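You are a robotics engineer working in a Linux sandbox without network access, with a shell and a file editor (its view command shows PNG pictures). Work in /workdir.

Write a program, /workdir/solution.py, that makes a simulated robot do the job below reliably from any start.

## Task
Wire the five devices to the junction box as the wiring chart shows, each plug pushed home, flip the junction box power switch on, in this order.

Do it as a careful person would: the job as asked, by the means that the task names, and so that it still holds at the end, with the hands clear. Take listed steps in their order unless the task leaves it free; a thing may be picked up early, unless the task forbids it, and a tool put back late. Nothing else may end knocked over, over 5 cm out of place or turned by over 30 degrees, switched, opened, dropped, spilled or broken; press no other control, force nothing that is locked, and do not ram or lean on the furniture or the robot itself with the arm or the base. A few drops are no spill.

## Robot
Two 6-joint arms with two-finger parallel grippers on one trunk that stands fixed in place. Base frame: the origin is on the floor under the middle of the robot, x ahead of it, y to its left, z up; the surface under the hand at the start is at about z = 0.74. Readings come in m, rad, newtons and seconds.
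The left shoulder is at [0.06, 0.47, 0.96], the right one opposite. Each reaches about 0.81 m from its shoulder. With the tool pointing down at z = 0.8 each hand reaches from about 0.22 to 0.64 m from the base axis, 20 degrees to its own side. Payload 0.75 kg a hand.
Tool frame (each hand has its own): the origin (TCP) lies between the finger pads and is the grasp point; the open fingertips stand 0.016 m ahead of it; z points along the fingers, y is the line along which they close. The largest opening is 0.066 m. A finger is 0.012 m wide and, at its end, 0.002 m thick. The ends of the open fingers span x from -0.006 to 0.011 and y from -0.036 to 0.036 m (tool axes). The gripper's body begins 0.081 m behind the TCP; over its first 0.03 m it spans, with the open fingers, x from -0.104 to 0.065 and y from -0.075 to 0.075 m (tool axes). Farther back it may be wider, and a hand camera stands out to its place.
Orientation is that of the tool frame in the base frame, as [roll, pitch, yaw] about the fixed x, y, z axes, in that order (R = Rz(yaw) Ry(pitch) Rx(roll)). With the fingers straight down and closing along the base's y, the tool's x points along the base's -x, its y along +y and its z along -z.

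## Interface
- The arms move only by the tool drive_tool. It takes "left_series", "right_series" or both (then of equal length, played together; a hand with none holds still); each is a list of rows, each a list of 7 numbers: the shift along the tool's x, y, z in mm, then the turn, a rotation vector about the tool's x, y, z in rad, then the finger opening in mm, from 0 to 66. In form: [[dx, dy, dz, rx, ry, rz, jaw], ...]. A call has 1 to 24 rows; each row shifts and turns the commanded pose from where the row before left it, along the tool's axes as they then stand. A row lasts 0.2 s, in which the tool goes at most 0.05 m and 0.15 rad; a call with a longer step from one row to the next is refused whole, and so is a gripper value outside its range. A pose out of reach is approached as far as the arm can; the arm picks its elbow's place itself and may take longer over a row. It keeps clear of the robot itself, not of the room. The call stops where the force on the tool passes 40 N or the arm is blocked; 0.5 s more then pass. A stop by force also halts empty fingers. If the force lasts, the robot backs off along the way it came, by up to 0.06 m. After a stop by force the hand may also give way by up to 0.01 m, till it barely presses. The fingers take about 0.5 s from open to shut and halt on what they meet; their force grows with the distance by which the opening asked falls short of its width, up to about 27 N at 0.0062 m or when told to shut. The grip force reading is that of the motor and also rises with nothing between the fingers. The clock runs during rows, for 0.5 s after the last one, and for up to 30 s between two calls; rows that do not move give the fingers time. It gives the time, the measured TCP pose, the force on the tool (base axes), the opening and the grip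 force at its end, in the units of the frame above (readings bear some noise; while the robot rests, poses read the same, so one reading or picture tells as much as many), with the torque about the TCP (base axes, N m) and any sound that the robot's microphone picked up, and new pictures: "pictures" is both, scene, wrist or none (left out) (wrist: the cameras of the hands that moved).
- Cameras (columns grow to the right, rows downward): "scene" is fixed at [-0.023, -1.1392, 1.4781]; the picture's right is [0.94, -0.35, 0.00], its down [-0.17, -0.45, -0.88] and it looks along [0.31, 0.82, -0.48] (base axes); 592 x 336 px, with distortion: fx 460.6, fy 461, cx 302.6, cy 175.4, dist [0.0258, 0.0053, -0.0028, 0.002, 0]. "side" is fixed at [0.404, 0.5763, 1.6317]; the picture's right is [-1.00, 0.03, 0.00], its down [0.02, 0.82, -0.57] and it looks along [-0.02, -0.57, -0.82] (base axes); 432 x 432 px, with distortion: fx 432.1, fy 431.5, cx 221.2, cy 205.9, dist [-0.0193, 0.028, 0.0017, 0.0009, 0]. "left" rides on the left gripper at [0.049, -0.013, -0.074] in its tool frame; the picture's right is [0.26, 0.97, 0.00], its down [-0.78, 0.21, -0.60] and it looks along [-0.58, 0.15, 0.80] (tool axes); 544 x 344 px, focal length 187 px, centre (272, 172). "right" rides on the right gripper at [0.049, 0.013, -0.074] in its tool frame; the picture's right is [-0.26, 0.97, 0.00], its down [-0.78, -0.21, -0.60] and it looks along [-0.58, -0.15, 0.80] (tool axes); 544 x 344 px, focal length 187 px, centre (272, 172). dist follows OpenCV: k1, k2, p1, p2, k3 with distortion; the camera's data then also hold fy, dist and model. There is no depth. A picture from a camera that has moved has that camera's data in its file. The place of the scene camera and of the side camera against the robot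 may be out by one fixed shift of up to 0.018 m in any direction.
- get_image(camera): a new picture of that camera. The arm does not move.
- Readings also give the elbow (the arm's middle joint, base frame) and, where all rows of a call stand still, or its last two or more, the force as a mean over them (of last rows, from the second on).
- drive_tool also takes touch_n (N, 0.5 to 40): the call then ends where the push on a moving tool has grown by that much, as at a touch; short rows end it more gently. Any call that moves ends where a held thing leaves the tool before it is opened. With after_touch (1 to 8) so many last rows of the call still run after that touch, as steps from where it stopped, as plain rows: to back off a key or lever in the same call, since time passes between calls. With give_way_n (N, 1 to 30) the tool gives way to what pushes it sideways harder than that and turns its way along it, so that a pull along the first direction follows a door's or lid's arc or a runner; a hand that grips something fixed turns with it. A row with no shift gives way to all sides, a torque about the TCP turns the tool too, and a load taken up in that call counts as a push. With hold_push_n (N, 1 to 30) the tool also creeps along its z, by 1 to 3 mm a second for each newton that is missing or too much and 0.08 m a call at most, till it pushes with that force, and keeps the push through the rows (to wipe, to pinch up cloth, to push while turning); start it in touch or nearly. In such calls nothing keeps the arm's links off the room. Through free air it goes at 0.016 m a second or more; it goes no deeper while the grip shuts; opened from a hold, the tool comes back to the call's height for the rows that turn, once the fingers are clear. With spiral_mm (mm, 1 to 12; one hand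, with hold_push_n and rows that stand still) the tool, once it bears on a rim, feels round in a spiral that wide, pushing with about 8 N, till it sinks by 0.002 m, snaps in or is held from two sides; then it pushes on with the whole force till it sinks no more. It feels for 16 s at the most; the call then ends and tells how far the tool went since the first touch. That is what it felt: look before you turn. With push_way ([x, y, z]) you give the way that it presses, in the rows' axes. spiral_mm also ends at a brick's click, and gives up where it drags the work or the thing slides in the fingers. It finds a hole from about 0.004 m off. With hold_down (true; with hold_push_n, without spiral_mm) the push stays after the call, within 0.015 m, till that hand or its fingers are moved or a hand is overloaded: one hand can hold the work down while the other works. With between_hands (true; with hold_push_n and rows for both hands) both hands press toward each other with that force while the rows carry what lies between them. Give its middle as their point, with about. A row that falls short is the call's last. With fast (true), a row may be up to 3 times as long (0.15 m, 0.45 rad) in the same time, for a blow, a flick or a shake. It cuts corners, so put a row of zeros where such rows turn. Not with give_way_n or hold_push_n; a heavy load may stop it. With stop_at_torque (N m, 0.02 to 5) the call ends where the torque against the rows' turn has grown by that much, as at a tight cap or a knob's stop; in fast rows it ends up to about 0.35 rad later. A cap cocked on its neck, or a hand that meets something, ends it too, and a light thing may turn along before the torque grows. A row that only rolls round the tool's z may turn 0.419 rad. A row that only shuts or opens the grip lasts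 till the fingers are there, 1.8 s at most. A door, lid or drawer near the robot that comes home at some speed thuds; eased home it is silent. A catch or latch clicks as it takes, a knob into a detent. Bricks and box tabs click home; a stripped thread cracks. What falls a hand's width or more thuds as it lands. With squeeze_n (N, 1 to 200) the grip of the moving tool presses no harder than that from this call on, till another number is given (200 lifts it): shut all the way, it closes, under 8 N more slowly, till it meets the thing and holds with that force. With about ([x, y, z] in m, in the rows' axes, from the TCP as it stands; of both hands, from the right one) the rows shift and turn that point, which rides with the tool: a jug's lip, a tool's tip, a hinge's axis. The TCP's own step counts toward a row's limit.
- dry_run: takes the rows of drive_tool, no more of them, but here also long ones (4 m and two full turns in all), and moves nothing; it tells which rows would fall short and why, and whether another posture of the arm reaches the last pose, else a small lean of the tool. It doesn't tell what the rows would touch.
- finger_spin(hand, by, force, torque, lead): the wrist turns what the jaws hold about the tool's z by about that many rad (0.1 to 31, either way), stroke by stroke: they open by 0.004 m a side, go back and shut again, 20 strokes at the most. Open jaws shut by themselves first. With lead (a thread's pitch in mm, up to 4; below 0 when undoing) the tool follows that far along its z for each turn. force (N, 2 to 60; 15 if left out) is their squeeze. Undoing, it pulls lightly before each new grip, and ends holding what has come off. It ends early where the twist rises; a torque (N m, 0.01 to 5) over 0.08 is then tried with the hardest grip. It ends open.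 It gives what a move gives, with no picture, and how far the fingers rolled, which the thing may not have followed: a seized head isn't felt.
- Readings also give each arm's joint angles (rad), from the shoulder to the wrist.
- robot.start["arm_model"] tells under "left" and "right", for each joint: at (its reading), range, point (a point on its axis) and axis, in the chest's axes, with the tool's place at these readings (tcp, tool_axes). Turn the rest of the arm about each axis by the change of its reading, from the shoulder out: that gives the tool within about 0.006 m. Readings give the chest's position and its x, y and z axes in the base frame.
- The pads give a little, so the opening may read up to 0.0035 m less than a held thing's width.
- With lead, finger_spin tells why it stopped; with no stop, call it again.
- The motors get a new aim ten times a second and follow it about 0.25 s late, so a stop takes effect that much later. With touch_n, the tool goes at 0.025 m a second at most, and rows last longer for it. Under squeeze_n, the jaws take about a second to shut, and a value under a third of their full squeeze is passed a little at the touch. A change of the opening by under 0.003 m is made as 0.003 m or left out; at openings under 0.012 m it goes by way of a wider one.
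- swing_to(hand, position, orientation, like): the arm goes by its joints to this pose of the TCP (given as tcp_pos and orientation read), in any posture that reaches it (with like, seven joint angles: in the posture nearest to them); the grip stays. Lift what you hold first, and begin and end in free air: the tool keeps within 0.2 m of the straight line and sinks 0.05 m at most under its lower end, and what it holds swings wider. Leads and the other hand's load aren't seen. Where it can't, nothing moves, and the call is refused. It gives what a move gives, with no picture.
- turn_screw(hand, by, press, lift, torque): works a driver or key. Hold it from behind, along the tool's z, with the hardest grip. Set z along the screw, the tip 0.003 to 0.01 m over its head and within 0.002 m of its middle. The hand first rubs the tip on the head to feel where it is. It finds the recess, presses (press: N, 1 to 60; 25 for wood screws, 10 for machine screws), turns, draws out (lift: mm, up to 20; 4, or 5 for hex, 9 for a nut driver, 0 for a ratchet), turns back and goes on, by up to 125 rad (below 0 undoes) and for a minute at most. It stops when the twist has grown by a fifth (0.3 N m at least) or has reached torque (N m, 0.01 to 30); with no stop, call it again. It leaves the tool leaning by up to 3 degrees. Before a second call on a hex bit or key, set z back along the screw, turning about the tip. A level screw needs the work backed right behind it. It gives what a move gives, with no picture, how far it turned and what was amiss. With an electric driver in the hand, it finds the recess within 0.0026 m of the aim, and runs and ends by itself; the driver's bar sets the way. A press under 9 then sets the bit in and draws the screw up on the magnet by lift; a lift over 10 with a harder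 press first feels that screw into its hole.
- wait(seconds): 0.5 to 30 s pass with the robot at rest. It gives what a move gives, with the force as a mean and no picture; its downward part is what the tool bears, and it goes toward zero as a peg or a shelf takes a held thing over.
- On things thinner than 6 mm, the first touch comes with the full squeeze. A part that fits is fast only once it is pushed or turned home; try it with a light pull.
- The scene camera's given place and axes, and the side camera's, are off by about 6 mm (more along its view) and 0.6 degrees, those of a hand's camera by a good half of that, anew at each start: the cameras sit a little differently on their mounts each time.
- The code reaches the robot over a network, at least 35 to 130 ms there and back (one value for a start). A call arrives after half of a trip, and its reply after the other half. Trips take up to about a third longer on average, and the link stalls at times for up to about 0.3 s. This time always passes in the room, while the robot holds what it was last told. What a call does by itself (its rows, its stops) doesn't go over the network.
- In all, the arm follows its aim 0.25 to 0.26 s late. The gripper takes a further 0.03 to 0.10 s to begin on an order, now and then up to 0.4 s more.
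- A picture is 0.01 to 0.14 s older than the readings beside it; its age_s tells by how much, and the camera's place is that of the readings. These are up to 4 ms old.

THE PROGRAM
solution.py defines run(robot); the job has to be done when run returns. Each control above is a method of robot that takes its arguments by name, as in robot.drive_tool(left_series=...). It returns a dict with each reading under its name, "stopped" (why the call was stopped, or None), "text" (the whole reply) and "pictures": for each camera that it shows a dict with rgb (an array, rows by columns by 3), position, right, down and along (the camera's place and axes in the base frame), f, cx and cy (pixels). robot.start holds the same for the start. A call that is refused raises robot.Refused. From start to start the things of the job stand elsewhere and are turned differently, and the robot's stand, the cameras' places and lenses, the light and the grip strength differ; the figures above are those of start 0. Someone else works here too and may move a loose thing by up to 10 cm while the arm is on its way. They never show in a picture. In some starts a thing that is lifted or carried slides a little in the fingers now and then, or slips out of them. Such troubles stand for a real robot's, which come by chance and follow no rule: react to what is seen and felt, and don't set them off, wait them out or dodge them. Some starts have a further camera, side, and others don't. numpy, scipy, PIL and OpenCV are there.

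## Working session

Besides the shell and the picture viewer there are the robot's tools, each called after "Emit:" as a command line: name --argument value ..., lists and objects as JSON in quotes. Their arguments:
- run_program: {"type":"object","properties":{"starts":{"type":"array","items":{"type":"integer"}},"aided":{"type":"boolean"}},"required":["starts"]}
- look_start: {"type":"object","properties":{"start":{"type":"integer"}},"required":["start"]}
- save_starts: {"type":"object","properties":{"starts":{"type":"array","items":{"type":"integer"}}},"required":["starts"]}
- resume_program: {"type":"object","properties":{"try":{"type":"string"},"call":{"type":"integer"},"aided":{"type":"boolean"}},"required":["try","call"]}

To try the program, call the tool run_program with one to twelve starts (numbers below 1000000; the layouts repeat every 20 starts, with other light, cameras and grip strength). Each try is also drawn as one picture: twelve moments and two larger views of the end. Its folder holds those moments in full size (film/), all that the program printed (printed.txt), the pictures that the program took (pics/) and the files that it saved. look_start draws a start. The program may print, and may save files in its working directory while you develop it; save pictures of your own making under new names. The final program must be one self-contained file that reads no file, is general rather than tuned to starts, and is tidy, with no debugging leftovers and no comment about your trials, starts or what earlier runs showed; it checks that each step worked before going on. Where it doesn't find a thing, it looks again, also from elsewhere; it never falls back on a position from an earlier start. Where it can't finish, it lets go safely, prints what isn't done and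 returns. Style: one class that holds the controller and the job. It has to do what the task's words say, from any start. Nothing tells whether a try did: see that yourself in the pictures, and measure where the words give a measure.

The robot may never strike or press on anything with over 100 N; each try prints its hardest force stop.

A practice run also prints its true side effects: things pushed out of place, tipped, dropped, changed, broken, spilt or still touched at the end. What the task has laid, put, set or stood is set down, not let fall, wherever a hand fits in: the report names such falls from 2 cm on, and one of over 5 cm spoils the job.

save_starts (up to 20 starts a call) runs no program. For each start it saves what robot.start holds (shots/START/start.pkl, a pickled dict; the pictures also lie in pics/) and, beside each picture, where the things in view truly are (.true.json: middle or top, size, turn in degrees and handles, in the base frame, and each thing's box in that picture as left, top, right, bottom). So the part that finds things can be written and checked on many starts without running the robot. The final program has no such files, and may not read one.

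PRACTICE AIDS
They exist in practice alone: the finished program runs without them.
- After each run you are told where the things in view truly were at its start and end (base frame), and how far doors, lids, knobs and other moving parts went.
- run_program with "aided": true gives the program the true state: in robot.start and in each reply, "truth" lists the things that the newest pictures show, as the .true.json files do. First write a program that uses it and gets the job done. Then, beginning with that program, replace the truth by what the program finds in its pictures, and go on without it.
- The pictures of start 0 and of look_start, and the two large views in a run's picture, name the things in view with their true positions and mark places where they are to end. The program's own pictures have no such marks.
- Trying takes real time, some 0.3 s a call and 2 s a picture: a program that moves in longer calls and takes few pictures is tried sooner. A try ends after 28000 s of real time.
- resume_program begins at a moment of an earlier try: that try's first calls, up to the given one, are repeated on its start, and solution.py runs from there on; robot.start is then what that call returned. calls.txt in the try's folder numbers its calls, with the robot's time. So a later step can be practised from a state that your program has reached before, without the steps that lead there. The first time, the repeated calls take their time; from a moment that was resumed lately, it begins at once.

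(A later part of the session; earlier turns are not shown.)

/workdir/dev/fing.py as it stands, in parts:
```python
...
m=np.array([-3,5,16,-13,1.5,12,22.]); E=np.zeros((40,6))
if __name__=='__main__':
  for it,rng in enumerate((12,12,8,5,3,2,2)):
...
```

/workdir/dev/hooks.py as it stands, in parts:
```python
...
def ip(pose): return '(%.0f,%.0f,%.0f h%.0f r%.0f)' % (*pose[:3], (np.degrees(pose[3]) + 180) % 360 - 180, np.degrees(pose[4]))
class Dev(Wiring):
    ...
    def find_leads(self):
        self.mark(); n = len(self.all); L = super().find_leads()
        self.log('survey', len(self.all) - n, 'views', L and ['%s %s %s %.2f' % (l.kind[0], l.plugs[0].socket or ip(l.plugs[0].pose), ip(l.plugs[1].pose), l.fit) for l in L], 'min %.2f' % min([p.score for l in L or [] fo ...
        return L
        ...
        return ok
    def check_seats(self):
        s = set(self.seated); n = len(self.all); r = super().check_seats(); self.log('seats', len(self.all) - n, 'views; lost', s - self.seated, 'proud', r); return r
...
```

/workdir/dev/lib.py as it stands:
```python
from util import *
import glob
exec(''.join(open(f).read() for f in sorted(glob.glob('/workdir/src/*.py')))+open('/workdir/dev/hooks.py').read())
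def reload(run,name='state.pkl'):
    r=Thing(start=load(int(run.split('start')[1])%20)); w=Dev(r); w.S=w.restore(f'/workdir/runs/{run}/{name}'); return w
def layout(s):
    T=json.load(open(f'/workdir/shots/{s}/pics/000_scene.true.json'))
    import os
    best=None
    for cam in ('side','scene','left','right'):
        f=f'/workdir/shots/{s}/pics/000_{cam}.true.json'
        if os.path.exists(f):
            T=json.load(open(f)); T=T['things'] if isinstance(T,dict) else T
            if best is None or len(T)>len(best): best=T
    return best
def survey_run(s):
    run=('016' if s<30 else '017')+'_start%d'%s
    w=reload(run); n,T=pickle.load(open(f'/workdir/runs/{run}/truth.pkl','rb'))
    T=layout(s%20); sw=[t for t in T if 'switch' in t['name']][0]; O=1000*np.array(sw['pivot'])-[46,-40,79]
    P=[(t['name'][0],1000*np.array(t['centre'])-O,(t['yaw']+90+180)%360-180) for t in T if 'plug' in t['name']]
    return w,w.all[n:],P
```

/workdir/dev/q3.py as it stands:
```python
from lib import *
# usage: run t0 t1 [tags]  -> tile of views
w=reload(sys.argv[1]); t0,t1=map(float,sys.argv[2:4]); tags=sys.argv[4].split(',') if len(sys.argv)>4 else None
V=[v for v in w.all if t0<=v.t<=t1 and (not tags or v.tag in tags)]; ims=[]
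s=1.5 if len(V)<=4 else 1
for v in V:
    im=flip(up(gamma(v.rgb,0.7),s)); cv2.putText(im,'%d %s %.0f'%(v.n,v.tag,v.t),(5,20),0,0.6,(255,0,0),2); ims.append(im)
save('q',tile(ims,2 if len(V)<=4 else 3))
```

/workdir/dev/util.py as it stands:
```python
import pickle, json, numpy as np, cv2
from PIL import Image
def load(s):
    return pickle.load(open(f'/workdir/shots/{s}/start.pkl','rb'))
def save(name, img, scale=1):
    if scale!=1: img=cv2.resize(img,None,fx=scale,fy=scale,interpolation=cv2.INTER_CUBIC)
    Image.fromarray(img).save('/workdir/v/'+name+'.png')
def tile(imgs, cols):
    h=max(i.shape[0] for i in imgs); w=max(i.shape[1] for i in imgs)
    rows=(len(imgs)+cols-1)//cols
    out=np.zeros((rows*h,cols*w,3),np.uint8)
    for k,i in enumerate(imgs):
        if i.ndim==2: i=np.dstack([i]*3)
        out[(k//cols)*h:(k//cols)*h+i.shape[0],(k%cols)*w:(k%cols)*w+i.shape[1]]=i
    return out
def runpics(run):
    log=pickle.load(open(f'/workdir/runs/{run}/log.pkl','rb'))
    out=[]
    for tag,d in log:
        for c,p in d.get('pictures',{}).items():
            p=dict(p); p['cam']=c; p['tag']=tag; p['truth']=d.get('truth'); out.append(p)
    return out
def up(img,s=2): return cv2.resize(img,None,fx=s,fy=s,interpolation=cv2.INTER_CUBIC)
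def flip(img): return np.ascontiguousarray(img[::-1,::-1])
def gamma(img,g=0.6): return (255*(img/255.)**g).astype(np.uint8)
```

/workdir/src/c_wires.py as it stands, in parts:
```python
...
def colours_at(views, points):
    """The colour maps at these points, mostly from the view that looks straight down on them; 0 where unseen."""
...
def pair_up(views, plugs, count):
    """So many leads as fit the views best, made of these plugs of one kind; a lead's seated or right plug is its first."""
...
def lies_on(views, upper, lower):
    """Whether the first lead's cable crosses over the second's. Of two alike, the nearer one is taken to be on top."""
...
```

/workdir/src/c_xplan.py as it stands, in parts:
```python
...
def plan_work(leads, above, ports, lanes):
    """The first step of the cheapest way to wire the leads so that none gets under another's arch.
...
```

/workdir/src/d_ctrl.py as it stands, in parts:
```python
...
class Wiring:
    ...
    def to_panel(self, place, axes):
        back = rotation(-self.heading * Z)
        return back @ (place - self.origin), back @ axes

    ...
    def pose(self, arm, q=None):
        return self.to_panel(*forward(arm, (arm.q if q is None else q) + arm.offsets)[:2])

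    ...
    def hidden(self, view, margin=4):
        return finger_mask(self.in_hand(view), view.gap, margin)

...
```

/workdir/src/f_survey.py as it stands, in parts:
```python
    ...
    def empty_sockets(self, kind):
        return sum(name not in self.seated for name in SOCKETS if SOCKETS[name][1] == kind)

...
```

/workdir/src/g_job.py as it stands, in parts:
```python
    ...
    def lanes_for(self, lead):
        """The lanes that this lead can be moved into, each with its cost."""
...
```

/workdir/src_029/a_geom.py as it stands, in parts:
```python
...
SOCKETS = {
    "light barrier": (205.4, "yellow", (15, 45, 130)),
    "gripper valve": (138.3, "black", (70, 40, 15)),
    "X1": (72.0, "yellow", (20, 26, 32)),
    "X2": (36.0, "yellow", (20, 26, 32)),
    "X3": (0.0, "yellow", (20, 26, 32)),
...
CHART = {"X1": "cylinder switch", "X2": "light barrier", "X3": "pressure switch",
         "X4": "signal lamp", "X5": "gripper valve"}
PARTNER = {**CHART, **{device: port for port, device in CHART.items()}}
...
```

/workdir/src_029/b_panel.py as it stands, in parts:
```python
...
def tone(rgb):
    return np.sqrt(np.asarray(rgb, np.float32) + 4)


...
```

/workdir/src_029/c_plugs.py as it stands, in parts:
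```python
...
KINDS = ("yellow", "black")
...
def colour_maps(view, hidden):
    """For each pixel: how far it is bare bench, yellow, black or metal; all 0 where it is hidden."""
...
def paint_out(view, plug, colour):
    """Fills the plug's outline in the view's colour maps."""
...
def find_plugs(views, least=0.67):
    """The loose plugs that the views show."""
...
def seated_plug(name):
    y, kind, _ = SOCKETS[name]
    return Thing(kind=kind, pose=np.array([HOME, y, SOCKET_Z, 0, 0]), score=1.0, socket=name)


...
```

```bash
cd /workdir; sed -n '1,200p' runs/031_start25/log.txt | grep -v -E "taken|before" | cut -c1-260 | tr -s ' ' | awk '$1>215 && $1<1240'
```

```text
 242 #133 take left 10 [-3.5 -0. 9.5] tcp [-65.7 132.1 17.7] gap 14.8 F [-5.5 2.1 10.9]
 242 #134 LAY (-100,330,8 h0 r0)
 256 #141 !! travel thud
 316 #178 survey 17 views ['y (-72,-416,7 h3 r0) (-79,-300,7 h3 r0) 0.76', 'y (-98,-60,7 h-1 r0) (-100,84,7 h11 r0) 0.66', 'y (-37,364,7 h-5 r0) (-95,527,7 h27 r0) 0.67', 'b (-96,-102,8 h29 r0) (-152,-1,8 h30 r0) 0.52', 'b (-110,63,8 h-45 r0) (-77,318,8 h28 r
 316 #178 CLEAR (-77,318,8 h28 r0)
 345 #185 take left 0 [-0.4 -0. 8.1] tcp [-76.9 318.9 16.3] gap 14.8 F [-3.3 -1.3 12. ]
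 345 #186 LAY (-100,330,8 h0 r0)
 357 #193 !! travel thud
 408 #226 survey 15 views ['y (-73,-417,7 h2 r0) (-80,-299,7 h3 r0) 0.74', 'y (-98,-60,7 h-0 r0) (-100,83,7 h12 r0) 0.69', 'y (-38,364,7 h-6 r0) (-94,527,7 h27 r0) 0.66', 'b (-97,-101,8 h30 r0) (-152,-1,8 h30 r0) 0.54', 'b (-112,63,8 h-46 r0) (-74,311,8 h26 r
 408 #226 CONNECT X1 (-100,83,7 h12 r0)
 433 #233 take left 20 [-5.4 -0. 11.7] tcp [-104. 81.7 18.7] gap 11.8 F [-4.4 2. 7.8]
 451 #250 push n4 t1.2 4:2.6 8:3.7 13:4.2 18:5.4 22:8.2 16:9.0 SNAP
 504 #287 survey 15 views ['y X1 (-96,-59,7 h-19 r0) 0.53', 'y (-73,-416,7 h4 r0) (-79,-300,7 h3 r0) 0.75', 'y (-38,364,7 h-6 r0) (-95,527,7 h27 r0) 0.66', 'b (-96,-103,8 h29 r0) (-151,-1,8 h30 r0) 0.52', 'b (-63,46,8 h-31 r0) (-72,305,8 h45 r0) 0.28'] min 0.
 504 #287 CONNECT cylinder switch (-96,-59,7 h-19 r0)
 533 #295 take left 20 [-4.6 -0. 11.6] tcp [-100.5 -58. 18.6] gap 11.8 F [-3.5 3.9 7.7]
 551 #311 push n4 t0.1 4:0.2 8:0.2 13:5.0 18:5.3 22:10.0 16:10.1 SNAP
 568 #328 survey 6 views ['y (-73,-416,7 h2 r0) (-79,-300,7 h2 r0) 0.79', 'y (-36,363,7 h-5 r0) (-94,524,7 h32 r0) 0.52', 'b (-94,-102,8 h29 r0) (-150,-1,8 h29 r0) 0.61', 'b (-40,21,8 h-10 r0) (-86,254,8 h49 r0) 0.40'] min 0.68
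 568 #328 CONNECT X4 (-150,-1,8 h29 r0)
 588 #337 take left 20 [-5.3 -0. 10.1] tcp [-170. -2.7 24.9] gap 14.8 F [ 1.4 -2. -1.3]
 610 #356 push n6 t0.3 4:1.5 8:2.9 13:3.6 18:4.6 22:4.9 26:9.0 16:9.2 SNAP
 628 #373 survey 6 views ['y (-75,-416,7 h3 r0) (-79,-300,7 h4 r0) 0.77', 'y (-36,362,7 h-4 r0) (-93,524,7 h29 r0) 0.71', 'b X4 (-79,-112,8 h-13 r0) 0.58', 'b (-42,22,8 h-7 r0) (-86,255,8 h49 r0) 0.43'] min 0.67
 628 #373 CONNECT signal lamp (-79,-112,8 h-13 r0)
 643 #380 take right 27 [-2.8 0. 12.9] tcp [ -80.1 -111.9 21.1] gap 14.8 F [ 0.6 -1.3 4.3]
 657 #392 MISS 4 [-4.6 0.3 0. ] 4:-2.7 8:-2.5 13:-2.5 [-2.5 1.9 -0.4]
 664 #400 MISS 2 [-4. 0.2 -0.1] 4:-2.7/-1 8:-2.9/-1 13:-2.6/-1 [-2.6 2.6 -1. ]
 692 #422 push n4 t-2.3 4:-1.8/-3 8:-0.9/-5 13:-0.7/-4 18:-0.8/-4 22:-0.9/-4 26:-1.0/-3 r-4 26:-1.3 r+8 26:-1.0/-5 r-12 26:-0.4/2 r+16 26:0.6/-7 r-8 
 692 #423 STUCK (-22,-270,42 h0 r21) in hand [1.2 0.2 9.8] gap 14.8
 705 #434 FAILED signal lamp
 717 #443 seats 4 views; lost {'signal lamp'} proud {}
 749 #467 survey 11 views ['y (-72,-416,7 h3 r0) (-80,-300,7 h3 r0) 0.79', 'y (-37,363,7 h-5 r0) (-95,527,7 h26 r0) 0.63', 'b X4 (-27,-281,8 h-38 r0) 0.41', 'b (-31,-7,8 h-15 r0) (-92,209,8 h50 r0) 0.40'] min 0.67
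 749 #467 CONNECT signal lamp (-27,-281,8 h-38 r0)
 772 #475 take right 42 [-12.3 -0. 10. ] tcp [ -34.7 -273.4 18.2] gap 15.2 F [-2. -1.9 4.2]
 792 #494 push n4 t5.3 4:7.3 8:8.6 13:9.9 18:11.9 22:14.0 16:14.5 SNAP
 828 #522 survey 11 views ['y (-73,-416,7 h2 r0) (-80,-300,7 h3 r0) 0.79', 'y (-37,364,7 h-5 r0) (-94,528,7 h27 r0) 0.68', 'b (-34,-6,8 h-18 r0) (-93,211,8 h48 r0) 0.31'] min 0.69
 828 #522 CONNECT gripper valve (-93,211,8 h48 r0)
 851 #530 take left 20 [-5.9 -0. 9.9] tcp [-94.5 206.2 18.1] gap 14.8 F [-2.5 1.2 6.2]
 877 #551 push n6 t0.4 4:1.5 8:2.7 13:3.3 18:4.1 22:4.5 26:5.8 r-4 26:8.6/2 16:8.9/2 SNAP
 928 #590 survey 16 views None min 1.00
 987 #625 survey 16 views None min 1.00
 1047 #660 survey 16 views None min 1.00
 1109 #695 survey 16 views None min 1.00
 1169 #730 survey 16 views None min 1.00
 1233 #765 survey 16 views ['y (-72,-416,7 h2 r0) (-79,-300,7 h3 r0) 0.73', 'y (-37,364,7 h-5 r0) (-94,527,7 h28 r0) 0.60', 'b gripper valve (-30,-12,8 h-13 r0) 0.30'] min 0.67
 1233 #765 CONNECT X5 (-30,-12,8 h-13 r0)
 1233 #765 STAGE (-30,-12,8 h-13 r0)
```

```bash
cd /workdir; sed -n '1,200p' runs/031_start25/log.txt | grep -v -E "taken|before" | cut -c1-300 | tr -s ' ' | awk '$1<243'; cd dev; python3 q3.py 031_start25 225 285
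```

```text
 40 #34 calibrated [0.55, 1.03, 2.55] [473.5 144.3 740.9]
 100 #73 survey 18 views ['y (-72,-416,7 h2 r0) (-80,-300,7 h3 r0) 0.76', 'y (-98,-60,7 h-0 r0) (-98,55,7 h-1 r0) 0.71', 'y (9,324,7 h32 r0) (-56,421,7 h33 r0) 0.58', 'b (-97,-102,8 h28 r0) (-151,-2,8 h29 r0) 0.52', 'b (-82,17,8 h-9 r0) (-62,131,8 h-10 r0) 0.32'] min 0.73
 100 #73 CLEAR (-56,421,7 h33 r0)
 135 #81 take left 10 [-1.8 -0. 10.8] tcp [-55.2 419. 17.8] gap 11.8 F [-4.6 -1.9 10.1]
 135 #82 LAY (-100,530,7 h0 r0)
 210 #126 survey 17 views ['y (-73,-416,7 h4 r0) (-79,-300,7 h3 r0) 0.78', 'y (-98,-61,7 h-1 r0) (-98,55,7 h-1 r0) 0.67', 'y (-37,364,7 h-5 r0) (-94,527,7 h28 r0) 0.59', 'b (-96,-102,8 h29 r0) (-151,-1,8 h30 r0) 0.53', 'b (-82,17,8 h-9 r0) (-62,130,8 h-11 r0) 0.31'] min 0.72
 210 #126 CLEAR (-62,130,8 h-11 r0)
 242 #133 take left 10 [-3.5 -0. 9.5] tcp [-65.7 132.1 17.7] gap 14.8 F [-5.5 2.1 10.9]
 242 #134 LAY (-100,330,8 h0 r0)
```

View /workdir/v/q.png

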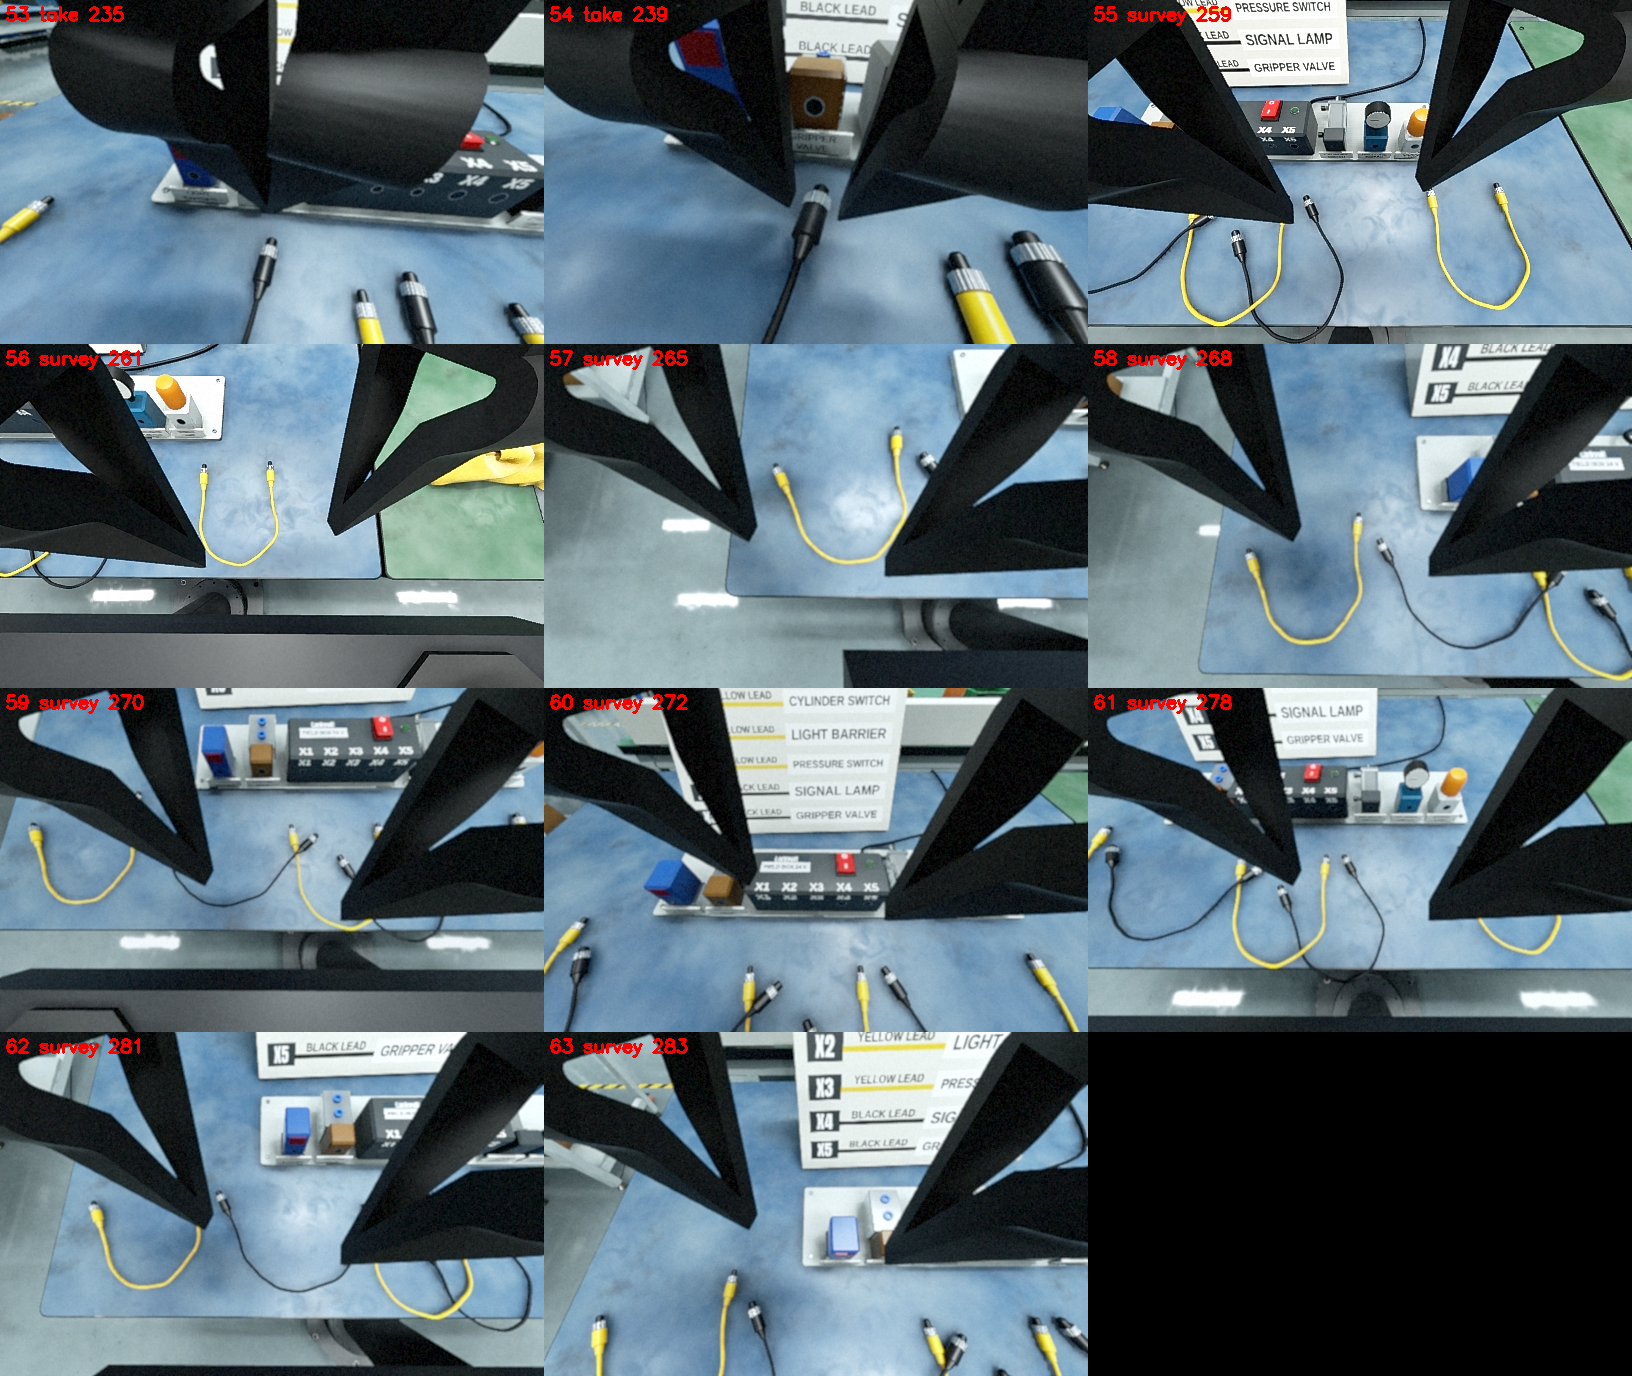

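```bash
cd /workdir/dev; cat > rp.py <<'E'
from lib import *
# replay perception+plan: rp.py run t_end_of_survey [nviews]
def replay(w, t, nv=99):
    k=max(v.n for v in w.all if v.t<=t+0.6 and v.tag=='survey'); ids=[]
    while w.all[k].tag in('survey','check_seats') and len(ids)<18:
        if w.all[k].tag=='survey': ids.insert(0,k)
        k-=1
    V=[w.all[k] for k in ids[:nv]]; w.seated=set(V[0].seated)
    for v in V:
        v.tone=tone(v.rgb); v.maps=colour_maps(v,w.hidden(v))
        for name in w.seated: paint_out(v,seated_plug(name),(0,0,0,0))
        v.soft=cv2.GaussianBlur(v.maps,(0,0),0.6)
    plugs=sorted(find_plugs(V),key=lambda p:-p.score); print(len(V),'views',[p.kind[0]+ip(p.pose)+'%.2f'%p.score for p in plugs]); L=[]
    for kind in KINDS:
        e=w.empty_sockets(kind); begun=[seated_plug(n) for n in w.seated if SOCKETS[n][1]==kind and PARTNER[n] not in w.seated]
        f=[p for p in plugs if p.kind==kind]
        if len(f)>=e: L+=pair_up(V,begun+f[:e+1],(e+len(begun))//2)
    w.views,w.leads=V,L
    return V,L
def show(w,V,L,name='rp'):
    pts=np.stack(np.meshgrid(np.arange(560,-560,-1.),np.arange(60,-300,-1.),[2.5]),-1)[:,:,0][...,[1,0,2]]
    c=colours_at(V,pts); im=(c@np.array([[90,140,200],[255,230,0],[0,0,0],[255,255,255]])+(1-c.sum(-1,keepdims=True))*np.array([120,60,60])).clip(0,255).astype(np.uint8).copy()
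    for i,l in enumerate(L):
        if l.path is not None:
            for p in l.path: cv2.circle(im,(int(560-p[1]),int(60-p[0])),1,(255,0,0),-1)
        for p in l.plugs: cv2.putText(im,str(i),(int(560-p.pose[1])+8,int(60-p.pose[0])),0,0.5,(255,0,255),1)
    return im
if __name__=='__main__':
    w=reload(sys.argv[1]); [setattr(a,'rest',a.at.copy()) for a in w.arms]; ims=[]
    for t in sys.argv[2].split(','):
        V,L=replay(w,float(t),int(sys.argv[3]) if len(sys.argv)>3 else 99); ims.append(show(w,V,L))
        print([('%s %s %s %.2f'%(l.kind[0],l.plugs[0].socket or ip(l.plugs[0].pose),ip(l.plugs[1].pose),l.fit)) for l in L])
        if len(L)*2==10-len(w.seated):
            above={(i,k) for (i,a),(k,b) in itertools.permutations(enumerate(L),2) if lies_on(V,a,b)}; lanes=[w.lanes_for(l) for l in L]
            n,goal=plan_work(L,above,set(CHART)-w.seated,lanes); print('above',above,'plan',n,goal if isinstance(goal,str) else goal.middle,[[int(t.middle) for _,t in l] for l in lanes][n])
    save('rp',np.vstack(ims))
E
python3 rp.py 031_start25 316,408,928
```

```text
17 views ['y(-79,-300,7 h3 r0)0.80', 'y(-72,-416,7 h3 r0)0.79', 'b(-96,-102,8 h29 r0)0.78', 'y(-98,-60,7 h-1 r0)0.76', 'y(-100,84,7 h11 r0)0.76', 'b(-152,-1,8 h30 r0)0.76', 'y(-95,527,7 h27 r0)0.75', 'b(-77,318,8 h28 r0)0.75', 'y(-37,364,7 h-5 r0)0.74', 'b(-110,63,8 h-45 r0)0.67']
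['y (-72,-416,7 h3 r0) (-79,-300,7 h3 r0) 0.76', 'y (-98,-60,7 h-1 r0) (-100,84,7 h11 r0) 0.66', 'y (-37,364,7 h-5 r0) (-95,527,7 h27 r0) 0.67', 'b (-96,-102,8 h29 r0) (-152,-1,8 h30 r0) 0.52', 'b (-110,63,8 h-45 r0) (-77,318,8 h28 r0) 0.29']
above {(1, 3)} plan 4 280.0 [-120, -80, -40, 0, 40, 80, 120, 160, 200, 240, 280, 320, 360, 400, 440, 480]
15 views ['y(-73,-417,7 h2 r0)0.81', 'b(-152,-1,8 h30 r0)0.78', 'b(-74,311,8 h26 r0)0.78', 'y(-98,-60,7 h-0 r0)0.77', 'y(-80,-299,7 h3 r0)0.77', 'y(-100,83,7 h12 r0)0.77', 'b(-97,-101,8 h30 r0)0.77', 'y(-94,527,7 h27 r0)0.77', 'y(-38,364,7 h-6 r0)0.73', 'b(-112,63,8 h-46 r0)0.69']
['y (-73,-417,7 h2 r0) (-80,-299,7 h3 r0) 0.74', 'y (-98,-60,7 h-0 r0) (-100,83,7 h12 r0) 0.69', 'y (-38,364,7 h-6 r0) (-94,527,7 h27 r0) 0.66', 'b (-97,-101,8 h30 r0) (-152,-1,8 h30 r0) 0.54', 'b (-112,63,8 h-46 r0) (-74,311,8 h26 r0) 0.31']
above {(1, 3), (1, 4)} plan 1 X1 [-160, -120, -80, -40, 0, 40, 80, 120, 160, 200, 240, 280, 320, 360, 400, 440, 480]
16 views ['y(-73,-416,7 h2 r0)0.81', 'y(-80,-300,7 h2 r0)0.80', 'y(-95,527,7 h28 r0)0.74', 'y(-37,364,7 h-6 r0)0.73']
['y (-73,-416,7 h2 r0) (-80,-300,7 h2 r0) 0.78', 'y (-37,364,7 h-6 r0) (-95,527,7 h28 r0) 0.61']
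```

View /workdir/v/rp.png

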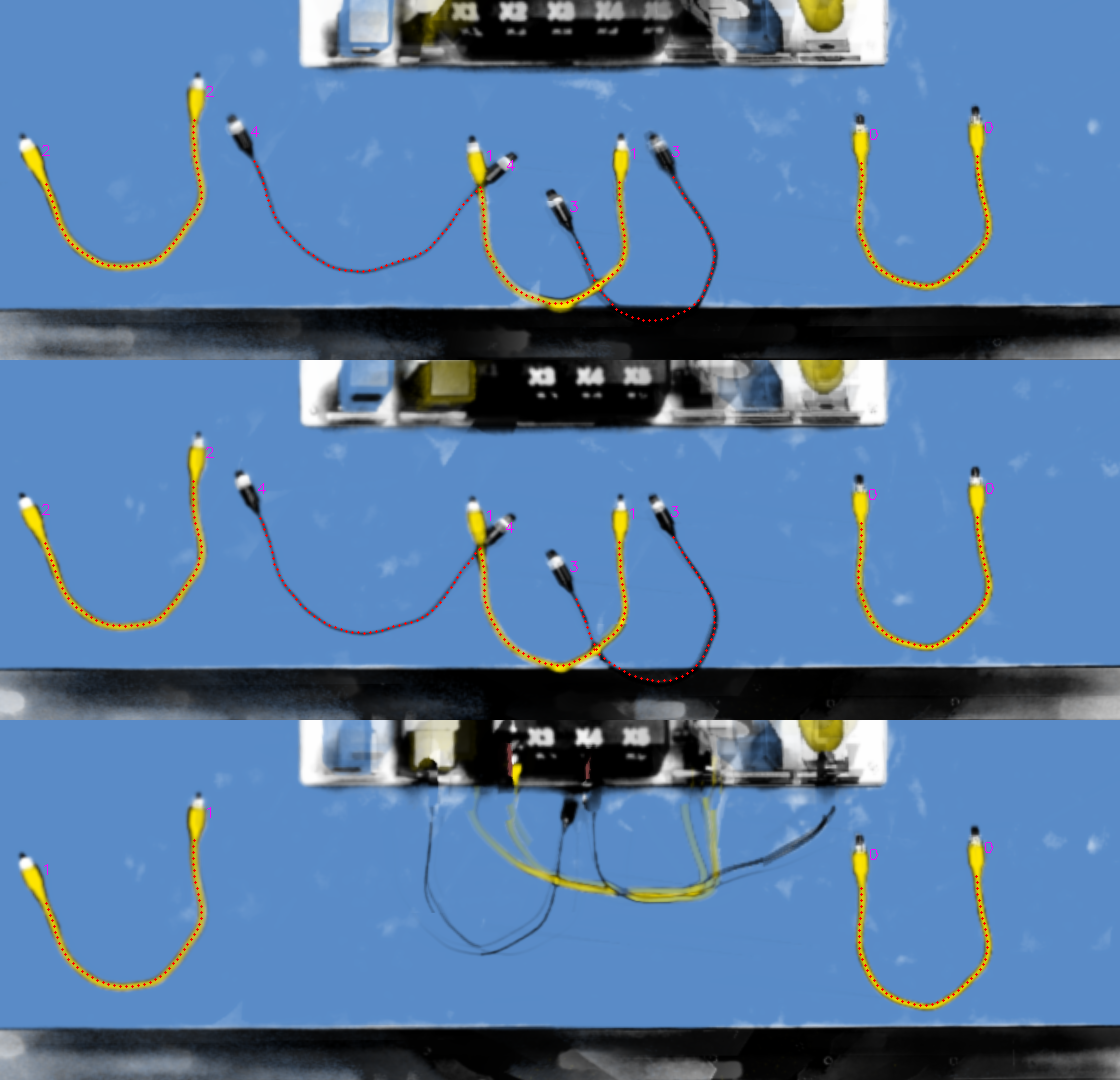

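```bash
cd /workdir; f(){ awk -v a=$2 -v b=$3 '$1>=a && $1<=b' runs/$1/log.txt | cut -c1-${4:-200} | tr -s ' '; echo; }; f 031_start25 640 693 110; f 031_start29 420 860 230; f 031_start29 1000 1120 200
```

```text
 643 #380 take right 27 [-2.8 0. 12.9] tcp [ -80.1 -111.9 21.1] gap 14.8 F [ 0.6 -1.3 4.3]
 643 #381 taken (-73,-111,12 h2 r16) in hand [-2.1 0.7 11.3] gap 14.8
 652 #387 before (-26,-270,49 h-1 r18) in hand [-0.3 0.2 11.2] gap 14.8
 657 #392 MISS 4 [-4.6 0.3 0. ] 4:-2.7 8:-2.5 13:-2.5 [-2.5 1.9 -0.4]
 660 #395 before (-26,-270,52 h0 r18) in hand [-0.1 0.3 10.4] gap 14.8
 664 #400 MISS 2 [-4. 0.2 -0.1] 4:-2.7/-1 8:-2.9/-1 13:-2.6/-1 [-2.6 2.6 -1. ]
 669 #405 before (-25,-270,46 h0 r18) in hand [-0.1 0.2 11. ] gap 14.8
 692 #422 push n4 t-2.3 4:-1.8/-3 8:-0.9/-5 13:-0.7/-4 18:-0.8/-4 22:-0.9/-4 26:-1.0/-3 r-4 26:-1.3 r+8 2
 692 #423 STUCK (-22,-270,42 h0 r21) in hand [1.2 0.2 9.8] gap 14.8

 431 #324 take right 20 [-1.8 -0. 11.2] tcp [-169.6 -40.2 25.3] gap 11.9 F [ 1.2 2.8 -1.9]
 431 #325 taken (-166,-36,14 h33 r1) in hand [-1. 1.6 12.4] gap 11.9
 444 #335 before (-25,72,47 h0 r0) in hand [-0.7 -0.3 12.4] gap 11.9
 453 #343 push n8 t-1.5 4:1.0 8:2.5 13:3.2/-1 18:3.4/-2 22:7.7/3 16:8.1/2 SNAP
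 502 #386 survey 18 views None min 1.00
 525 #397 survey 5 views ['y (-44,-316,7 h7 r0) (-26,-283,7 h76 r0) 0.61', 'y (-84,262,7 h-28 r0) (-30,364,7 h-27 r0) 0.76', 'b (-102,-492,8 h-1 r0) (-103,-389,8 h-2 r0) 0.67'] min 0.67
 525 #397 CLEAR (-102,-492,8 h-1 r0)
 537 #404 take right 0 [-1. 0. 8.8] tcp [-101.8 -489.4 17. ] gap 14.8 F [-6.1 0.2 16.1]
 537 #405 taken (-100,-491,8 h-1 r0) in hand [-1.8 -1.6 9. ] gap 14.8
 537 #405 LAY (-100,-530,8 h0 r0)
 586 #447 survey 16 views None min 1.00
 633 #482 survey 16 views None min 1.00
 681 #517 survey 16 views None min 1.00
 731 #552 survey 16 views None min 1.00
 783 #587 survey 16 views None min 1.00
 831 #622 survey 16 views ['y (-44,-315,7 h7 r0) (-26,-284,7 h75 r0) 0.65', 'y (-84,262,7 h-28 r0) (-30,365,7 h-27 r0) 0.69', 'b (-100,-527,8 h-2 r0) (-103,-390,8 h6 r0) 0.70'] min 0.67
 831 #622 CONNECT X2 (-84,262,7 h-28 r0)
 831 #622 STAGE (-84,262,7 h-28 r0)
 846 #624 take left 30 None tcp [-90.8 267.3 112.2] gap 0.0 F [-0.4 -0.4 0.6]
 846 #624 FAILED shift
 846 #624 FAILED X2
 856 #633 survey 4 views ['y (-44,-316,7 h7 r0) (-25,-284,7 h73 r0) 0.62', 'y (-84,262,7 h-29 r0) (-30,365,7 h-28 r0) 0.81', 'b (-101,-527,8 h-2 r0) (-103,-390,8 h7 r0) 0.68'] min 0.69
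 856 #633 CONNECT X2 (-84,262,7 h-29 r0)
 856 #633 STAGE (-84,262,7 h-29 r0)

 1012 #758 seats 3 views; lost set() proud {}
 1012 #758 survey 7 views ['y (-44,-316,7 h8 r0) (-25,-284,7 h71 r0) 0.61', 'b (-101,-528,8 h-3 r0) (-101,-429,8 h-2 r0) 0.65'] min 0.68
 1012 #758 CONNECT X3 (-25,-284,7 h71 r0)
 1027 #766 take right 42 [-14.7 0. 12.3] tcp [ -29. -296.7 19.3] gap 11.9 F [-5.1 -2.1 11.7]
 1027 #767 taken (-24,-283,9 h-108 r-11) in hand [-3.7 -0.5 17.4] gap 11.9
 1027 #767 LAY (-80,-250,7 h0 r0)
 1031 #770 FAILED X3
 1054 #788 survey 8 views ['y (-45,-316,7 h7 r0) (-23,-283,7 h73 r0) 0.57', 'b (-100,-527,8 h-2 r0) (-101,-428,8 h-2 r0) 0.65'] min 0.69
 1054 #788 CONNECT X3 (-23,-283,7 h73 r0)
 1054 #788 STAGE (-23,-283,7 h73 r0)
 1072 #797 DRAG 9
 1072 #797 FAILED shift
 1072 #797 FAILED X3
 1113 #830 survey 15 views None min 1.00
```

```bash
cd /workdir/dev; python3 rp.py 031_start29 502,586; python3 q3.py 031_start29 455 480
```

```text
18 views ['b(-102,-491,8 h-2 r0)0.84', 'y(-30,365,7 h-27 r0)0.83', 'y(-84,262,7 h-27 r0)0.82', 'y(-26,-283,7 h76 r0)0.79', 'b(-102,-389,8 h-2 r0)0.78']
['b (-102,-491,8 h-2 r0) (-102,-389,8 h-2 r0) 0.68']
16 views ['b(-101,-527,8 h-2 r0)0.84', 'y(-30,365,7 h-27 r0)0.83', 'y(-84,262,7 h-28 r0)0.83', 'b(-103,-390,8 h6 r0)0.79', 'y(-26,-284,7 h75 r0)0.77']
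['b (-101,-527,8 h-2 r0) (-103,-390,8 h6 r0) 0.68']
```

View /workdir/v/rp.png

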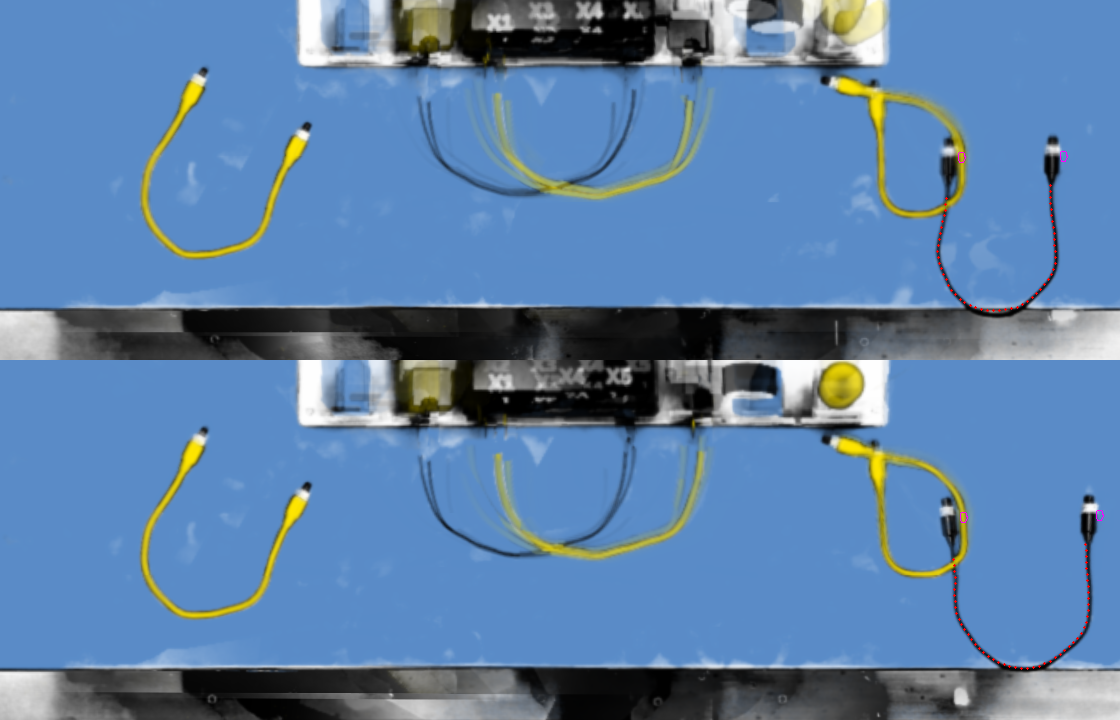

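```bash
cd /workdir; f(){ awk -v a=$2 -v b=$3 '$1>=a && $1<=b' runs/$1/log.txt | grep -v -E "taken|before|take " | cut -c1-${4:-200} | sed 's/ r0)/)/g; s/,[78] h/ h/g'| tr -s ' '; echo; }; f 031_start29 40 260 330; f 031_start31 330 930 260
```

```text
 52 #47 survey 6 views ['y (-68,-297 h-10) (-50,-182 h-9) 0.69', 'y (-78,-69 h1) (-81,46 h1) 0.73', 'y (-84,262 h-27) (-31,365 h-27) 0.65', 'b (-127,-218 h-3) (-121,-101 h-3) 0.63', 'b (-108,-7 h-21) (-66,100 h-21) 0.65'] min 0.78
 52 #47 CLEAR (-127,-218 h-3)
 68 #56 LAY (-100,-490 h0)
 93 #72 survey 4 views ['y (-62,-301 h18) (-50,-185 h14) 0.84', 'y (-79,-70 h1) (-81,46 h2) 0.72', 'y (-84,261 h-28) (-30,364 h-27) 0.63', 'b (-102,-491 h-11) (-202,-238 h76) 0.74', 'b (-108,-8 h-21) (-66,101 h-22) 0.63'] min 0.76
 93 #72 CLEAR (-202,-238 h76)
 107 #80 LAY (-100,-390 h0)
 122 #94 survey 5 views ['y (-59,-301 h18) (-59,-188 h6) 0.68', 'y (-78,-68 h1) (-81,48 h2) 0.67', 'y (-83,262 h-28) (-30,365 h-27) 0.75', 'b (-101,-490 h-14) (-205,-239 h71) 0.73', 'b (-107,-5 h-22) (-65,103 h-21) 0.68'] min 0.70
 122 #94 CLEAR (-205,-239 h71)
 141 #103 LAY (-100,-390 h0)
 180 #134 survey 11 views ['y (-44,-315 h6) (-26,-283 h75) 0.60', 'y (-78,-68 h1) (-81,48 h3) 0.65', 'y (-84,262 h-28) (-30,365 h-27) 0.67', 'b (-102,-491 h-3) (-102,-388 h-2) 0.65', 'b (-108,-6 h-21) (-66,102 h-21) 0.61'] min 0.68
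 180 #134 CLEAR (-78,-68 h1)
 197 #142 LAY (-160,-170 h0)
 219 #159 survey 5 views ['y (-44,-315 h8) (-26,-283 h74) 0.62', 'y (-156,-176 h-34) (-100,29 h18) 0.81', 'y (-83,262 h-28) (-30,365 h-27) 0.80', 'b (-102,-491 h-3) (-102,-389 h-1) 0.63', 'b (-107,-7 h-21) (-66,103 h-22) 0.67'] min 0.69
 219 #159 CLEAR (-100,29 h18)
 234 #167 LAY (-160,-70 h0)
 255 #184 survey 5 views ['y (-44,-315 h8) (-26,-283 h76) 0.78', 'y (-159,-179 h-6) (-158,-67 h-2) 0.83', 'y (-84,261 h-27) (-30,365 h-26) 0.65', 'b (-102,-493 h-4) (-102,-389 h-2) 0.73', 'b (-107,-8 h-21) (-66,101 h-23) 0.72'] min 0.68
 255 #184 CONNECT gripper valve (-66,101 h-23)

 334 #254 push n2 t1.8 4:3.7/-1 8:4.2 13:4.8 18:6.1/-1 22:9.9/-1 16:10.0/-1 SNAP
 347 #267 survey 4 views ['y (-102,-412 h-4) (-100,-308 h-3) 0.66', 'y (-168,277 h-12) (-143,390 h-12) 0.89', 'b signal lamp (-146,-142 h42) 0.48', 'b (-172,91 h-20) (-133,201 h-20) 0.65'] min 0.76
 347 #267 CONNECT X4 (-146,-142 h42)
 377 #289 push n4 t-0.0 4:3.2 8:3.8/-2 13:8.6 16:8.6 SNAP
 389 #302 survey 4 views ['y (-101,-412 h-3) (-99,-308 h-2) 0.67', 'y (-169,277 h-12) (-143,390 h-13) 0.89', 'b (-172,91 h-20) (-134,201 h-19) 0.64'] min 0.77
 389 #302 CONNECT gripper valve (-134,201 h-19)
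 389 #302 STAGE (-134,201 h-19)
 400 #310 LAY (-140,155 h0)
 419 #325 survey 4 views ['y (-102,-412 h-3) (-100,-308 h-2) 0.66', 'y (-167,277 h-14) (-142,390 h-12) 0.87', 'b (-175,84 h5) (-141,155 h-13) 0.62'] min 0.76
 419 #325 CONNECT gripper valve (-141,155 h-13)
 457 #355 push n4 t1.6 4:2.5 8:3.3 13:4.0 18:4.6 22:6.0 26:8.5 r-4 26:9.1/1 r+8 26:9.5/-1 16:9.7/-1 SNAP
 471 #368 survey 4 views ['y (-102,-413 h-3) (-101,-309 h-2) 0.66', 'y (-168,278 h-13) (-142,390 h-13) 0.87', 'b gripper valve (-151,43 h-38) 0.77'] min 0.76
 471 #368 CONNECT X5 (-151,43 h-38)
 516 #402 push n8 t-0.7 4:-0.7/-1 8:-0.8 13:2.8 18:5.2/1 22:5.3/1 26:6.1/1 r-4 26:6.8/1 r+8 26:9.8 16:10.2/-1 SNAP
 531 #417 survey 5 views ['y (-102,-413 h-3) (-100,-309 h-3) 0.67', 'y (-168,277 h-14) (-142,389 h-13) 0.91'] min 0.75
 531 #417 CONNECT X2 (-168,277 h-14)
 531 #417 STAGE (-168,277 h-14)
 546 #426 LAY (-200,230 h0)
 564 #441 survey 4 views ['y (-102,-413 h-2) (-101,-308 h-1) 0.68', 'y (-200,226 h-20) (-146,381 h6) 0.84'] min 0.70
 564 #441 CONNECT X2 (-200,226 h-20)
 570 #444 FAILED X2
 580 #453 survey 4 views ['y (-102,-413 h-1) (-100,-308 h-3) 0.69', 'y (-200,227 h-21) (-146,381 h6) 0.85'] min 0.71
 580 #453 CONNECT X2 (-200,227 h-21)
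 586 #456 FAILED X2
 596 #465 survey 4 views ['y (-102,-413 h-2) (-101,-308 h-2) 0.68', 'y (-200,226 h-20) (-146,381 h6) 0.86'] min 0.70
 596 #465 CONNECT X2 (-200,226 h-20)
 602 #468 FAILED X2
 612 #477 survey 4 views ['y (-101,-413 h-2) (-100,-308 h-3) 0.67', 'y (-201,227 h-20) (-147,381 h6) 0.84'] min 0.75
 612 #477 CONNECT X2 (-201,227 h-20)
 618 #480 FAILED X2
 628 #489 survey 4 views ['y (-102,-413 h-1) (-100,-308 h-3) 0.67', 'y (-200,227 h-20) (-146,381 h6) 0.85'] min 0.74
 628 #489 CONNECT X2 (-200,227 h-20)
 628 #489 STAGE (-200,227 h-20)
 642 #498 LAY (-200,185 h0)
 661 #513 survey 4 views ['y (-102,-413 h-1) (-101,-308 h-3) 0.67', 'y (-200,180 h-22) (-158,365 h17) 0.84'] min 0.73
 661 #513 CONNECT X2 (-200,180 h-22)
 661 #513 STAGE (-200,180 h-22)
 674 #522 LAY (-185,140 h0)
 695 #539 survey 4 views ['y (-102,-413 h-2) (-101,-308 h-1) 0.69', 'y (-184,140 h-15) (-169,345 h32) 0.91'] min 0.72
 695 #539 CONNECT light barrier (-169,345 h32)
 710 #550 FAILED light barrier
 723 #562 survey 4 views ['y (-101,-413 h-2) (-100,-308 h-3) 0.71', 'y (-184,140 h-15) (-169,346 h32) 0.91'] min 0.76
 723 #562 CONNECT light barrier (-169,346 h32)
 754 #586 push n4 t2.5 4:3.5 8:5.1 13:5.7 18:7.6 22:9.6 16:9.7 SNAP
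 784 #611 seats 5 views; lost set() proud {}
 784 #611 survey 9 views ['y light barrier (-175,112 h-53) 0.88', 'y (-102,-413 h-1) (-100,-308 h-3) 0.71'] min 0.78
 784 #611 CONNECT X2 (-175,112 h-53)
 784 #611 STAGE (-175,112 h-53)
 795 #619 LAY (-185,65 h0)
 833 #646 seats 5 views; lost set() proud {}
 833 #646 survey 9 views ['y light barrier (-174,57 h-45) 0.86', 'y (-102,-412 h-3) (-101,-308 h-2) 0.67'] min 0.77
 833 #646 CONNECT X2 (-174,57 h-45)
 858 #666 MISS 4 [-4.6 0. 0.6] 4:0.0 8:0.1 13:0.1 [ 0.1 -2.4 -0.3]
 872 #681 MISS 8 [-3.7 0.9 0.2] 4:0.1 8:0.0/-1 13:0.0 [ 0. -2.6 -0.5]
 880 #690 MISS 2 [-3.7 -0.4 0. ] 4:-0.1/-2 8:0.2/-3 13:0.3/-3 [ 0.3 -2.7 -3.2]
 898 #707 push n2 t0.6 4:2.3/-1 8:4.2/-1 13:5.2/-1 18:6.3 22:6.6 26:8.0 r-4 26:9.0 r+8 26:10.5 16:11.2/-1 SNAP
 929 #732 seats 5 views; lost set() proud {}
 929 #732 survey 9 views ['y (-102,-412 h-3) (-100,-309 h-3) 0.67'] min 0.78
 929 #732 CONNECT X3 (-100,-309 h-3)
 929 #732 STAGE (-100,-309 h-3)
```

```bash
cd /workdir/dev; awk '$1>=560 && $1<=740' ../runs/031_start31/log.txt | grep -E "take|!!" | cut -c1-150| tr -s ' '; cat > f3.py <<'E'
from lib import *
w=reload(sys.argv[1]); k=int(sys.argv[2]); 
for a,b in zip(sys.argv[3::2],sys.argv[4::2]):
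  for t in w.S['trace']:
    if float(a)<=t['t']<=float(b): print(t['t'], w.pose(w.arms[k],t['q'][k])[0], w.to_panel(*t['aims'][k])[0], '%.1f'%t['gap'][k], t['F'][k], t['q'][k].round(2).tolist(), 'STOP'*('stopped' in t['text']))
  print()
E
python3 f3.py 031_start31 0 564 571 666 676 700 711
```

```text
 570 #444 take left 27 None tcp [-206.5 227.3 114.3] gap 0.0 F [ 0.1 0.3 -0.1]
 586 #456 take left 27 None tcp [-206.6 226.2 114.2] gap 0.0 F [ 0.8 -0.1 0.8]
 602 #468 take left 27 None tcp [-210.7 230.5 115.5] gap 0.0 F [ 0.4 -0.4 0.4]
 618 #480 take left 27 None tcp [-212.8 230.6 111.9] gap 0.0 F [0.6 0.2 1.3]
 642 #497 take left 10 [-3.4 -0. 11.5] tcp [-204.4 224. 18.5] gap 12.0 F [-10.3 2.8 24.6]
 642 #498 taken (-202,221,7 h-19 r2) in hand [-1.2 -2.1 11.9] gap 12.0
 674 #521 !! take stopped in row 1 (left hand): the force on the tool passed its limit at 52 N (the readings are from after the stop); the command
 674 #521 take left 30 [-8.3 0. 13. ] tcp [-206.3 184.8 20. ] gap 12.0 F [ 0.8 -0.7 1.5]
 674 #522 taken (-198,180,7 h-21 r1) in hand [-1.5 -1.5 16. ] gap 12.0
 707 #547 !! take stopped in row 1 (left hand): the force on the tool passed its limit at 50 N (the readings are from after the stop); the command
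 710 #550 take left 27 None tcp [-174. 339.6 78.9] gap 20.0 F [-0.1 -0.2 -0.6]
 734 #569 take left 27 [-6.2 0. 12.1] tcp [-174.9 344.2 19.1] gap 12.0 F [-10. 1.1 20.8]
 734 #570 taken (-169,346,7 h30 r0) in hand [ 0.3 -1.5 13.5] gap 12.0
567.6 [-247.1  340.9  272.6] [-248.7  336.8  279. ] 65.4 [ 1.  -0.4  0.8] [0.15, -0.61, 2.29, 0.02, 1.28, 0.14] 
569.6 [-206.5  227.3  114.3] [-204.9  232.2  116.8] 0.0 [ 0.1  0.3 -0.1] [0.57, -0.15, 2.62, -0.44, 0.23, 0.66] 

667.9 [-208.6  181.5  114.6] [-204.8  187.9  116.7] 0.0 [ 0.1 -0.5  1.3] [0.75, -0.08, 2.57, -0.86, 0.25, 1.2] 
670.0 [-206.8  181.8   43.4] [-199.1  187.7   50. ] 0.0 [-0.5  0.9  0.2] [0.75, 0.22, 2.6, -2.25, 0.26, 2.63] 
671.2 [-207.5  180.    42.8] [-199.1  187.7   50. ] 21.1 [ 0.1  0.6 -0.8] [0.75, 0.22, 2.6, -2.29, 0.26, 2.65] 
673.1 [-208.7  182.1   19.9] [-196.4  187.6   22.6] 21.5 [-18.3  11.   31.9] [0.75, 0.33, 2.6, -2.52, 0.35, 2.91] 
674.0 [-206.3  184.8   20. ] [-196.4  187.6   22.6] 12.0 [ 0.8 -0.7  1.5] [0.74, 0.33, 2.6, -2.51, 0.36, 2.91] STOP
675.5 [-204.3  183.1   87. ] [-196.1  185.4   93.8] 12.0 [-0.4  0.2 -0.1] [0.74, 0.03, 2.6, -1.58, 0.2, 1.94] 

701.2 [-176.2  341.5  113.4] [-177.7  344.8  115.2] 0.0 [-0.1 -0.6  1. ] [0.34, -0.09, 2.56, -0.77, 0.52, 1.58] 
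703.3 [-177.4  342.9   44.4] [-177.8  348.7   46.9] 0.0 [ 0.1 -1.1  0.8] [0.33, 0.19, 2.61, -1.45, 0.36, 2.29] 
704.5 [-178.4  343.1   43.5] [-177.8  348.7   46.9] 21.1 [ 0.3 -0.6  0.8] [0.33, 0.19, 2.61, -1.44, 0.36, 2.28] 
706.5 [-173.1  340.1   18.7] [-168.6  346.8   21.1] 22.2 [-18.5  -1.8  26.4] [0.34, 0.31, 2.59, -1.74, 0.37, 2.6] 
707.3 [-174.2  343.    19.3] [-168.6  346.8   21.1] 20.5 [-7.8  0.4 10.1] [0.34, 0.31, 2.59, -1.73, 0.39, 2.6] STOP
708.1 [-174.   343.5   19.6] [-169.4  348.9   25.1] 12.0 [ 0.   0.3 -1.4] [0.34, 0.31, 2.59, -1.72, 0.39, 2.6] 
709.1 [-174.1  343.4   19.6] [-169.4  348.9   25.1] 20.0 [-0.8  0.3 -1.1] [0.34, 0.31, 2.59, -1.72, 0.39, 2.6] 
710.5 [-174.   339.6   78.9] [-169.9  342.4   85. ] 20.0 [-0.1 -0.2 -0.6] [0.36, 0.05, 2.59, -1.1, 0.42, 1.93] 
```

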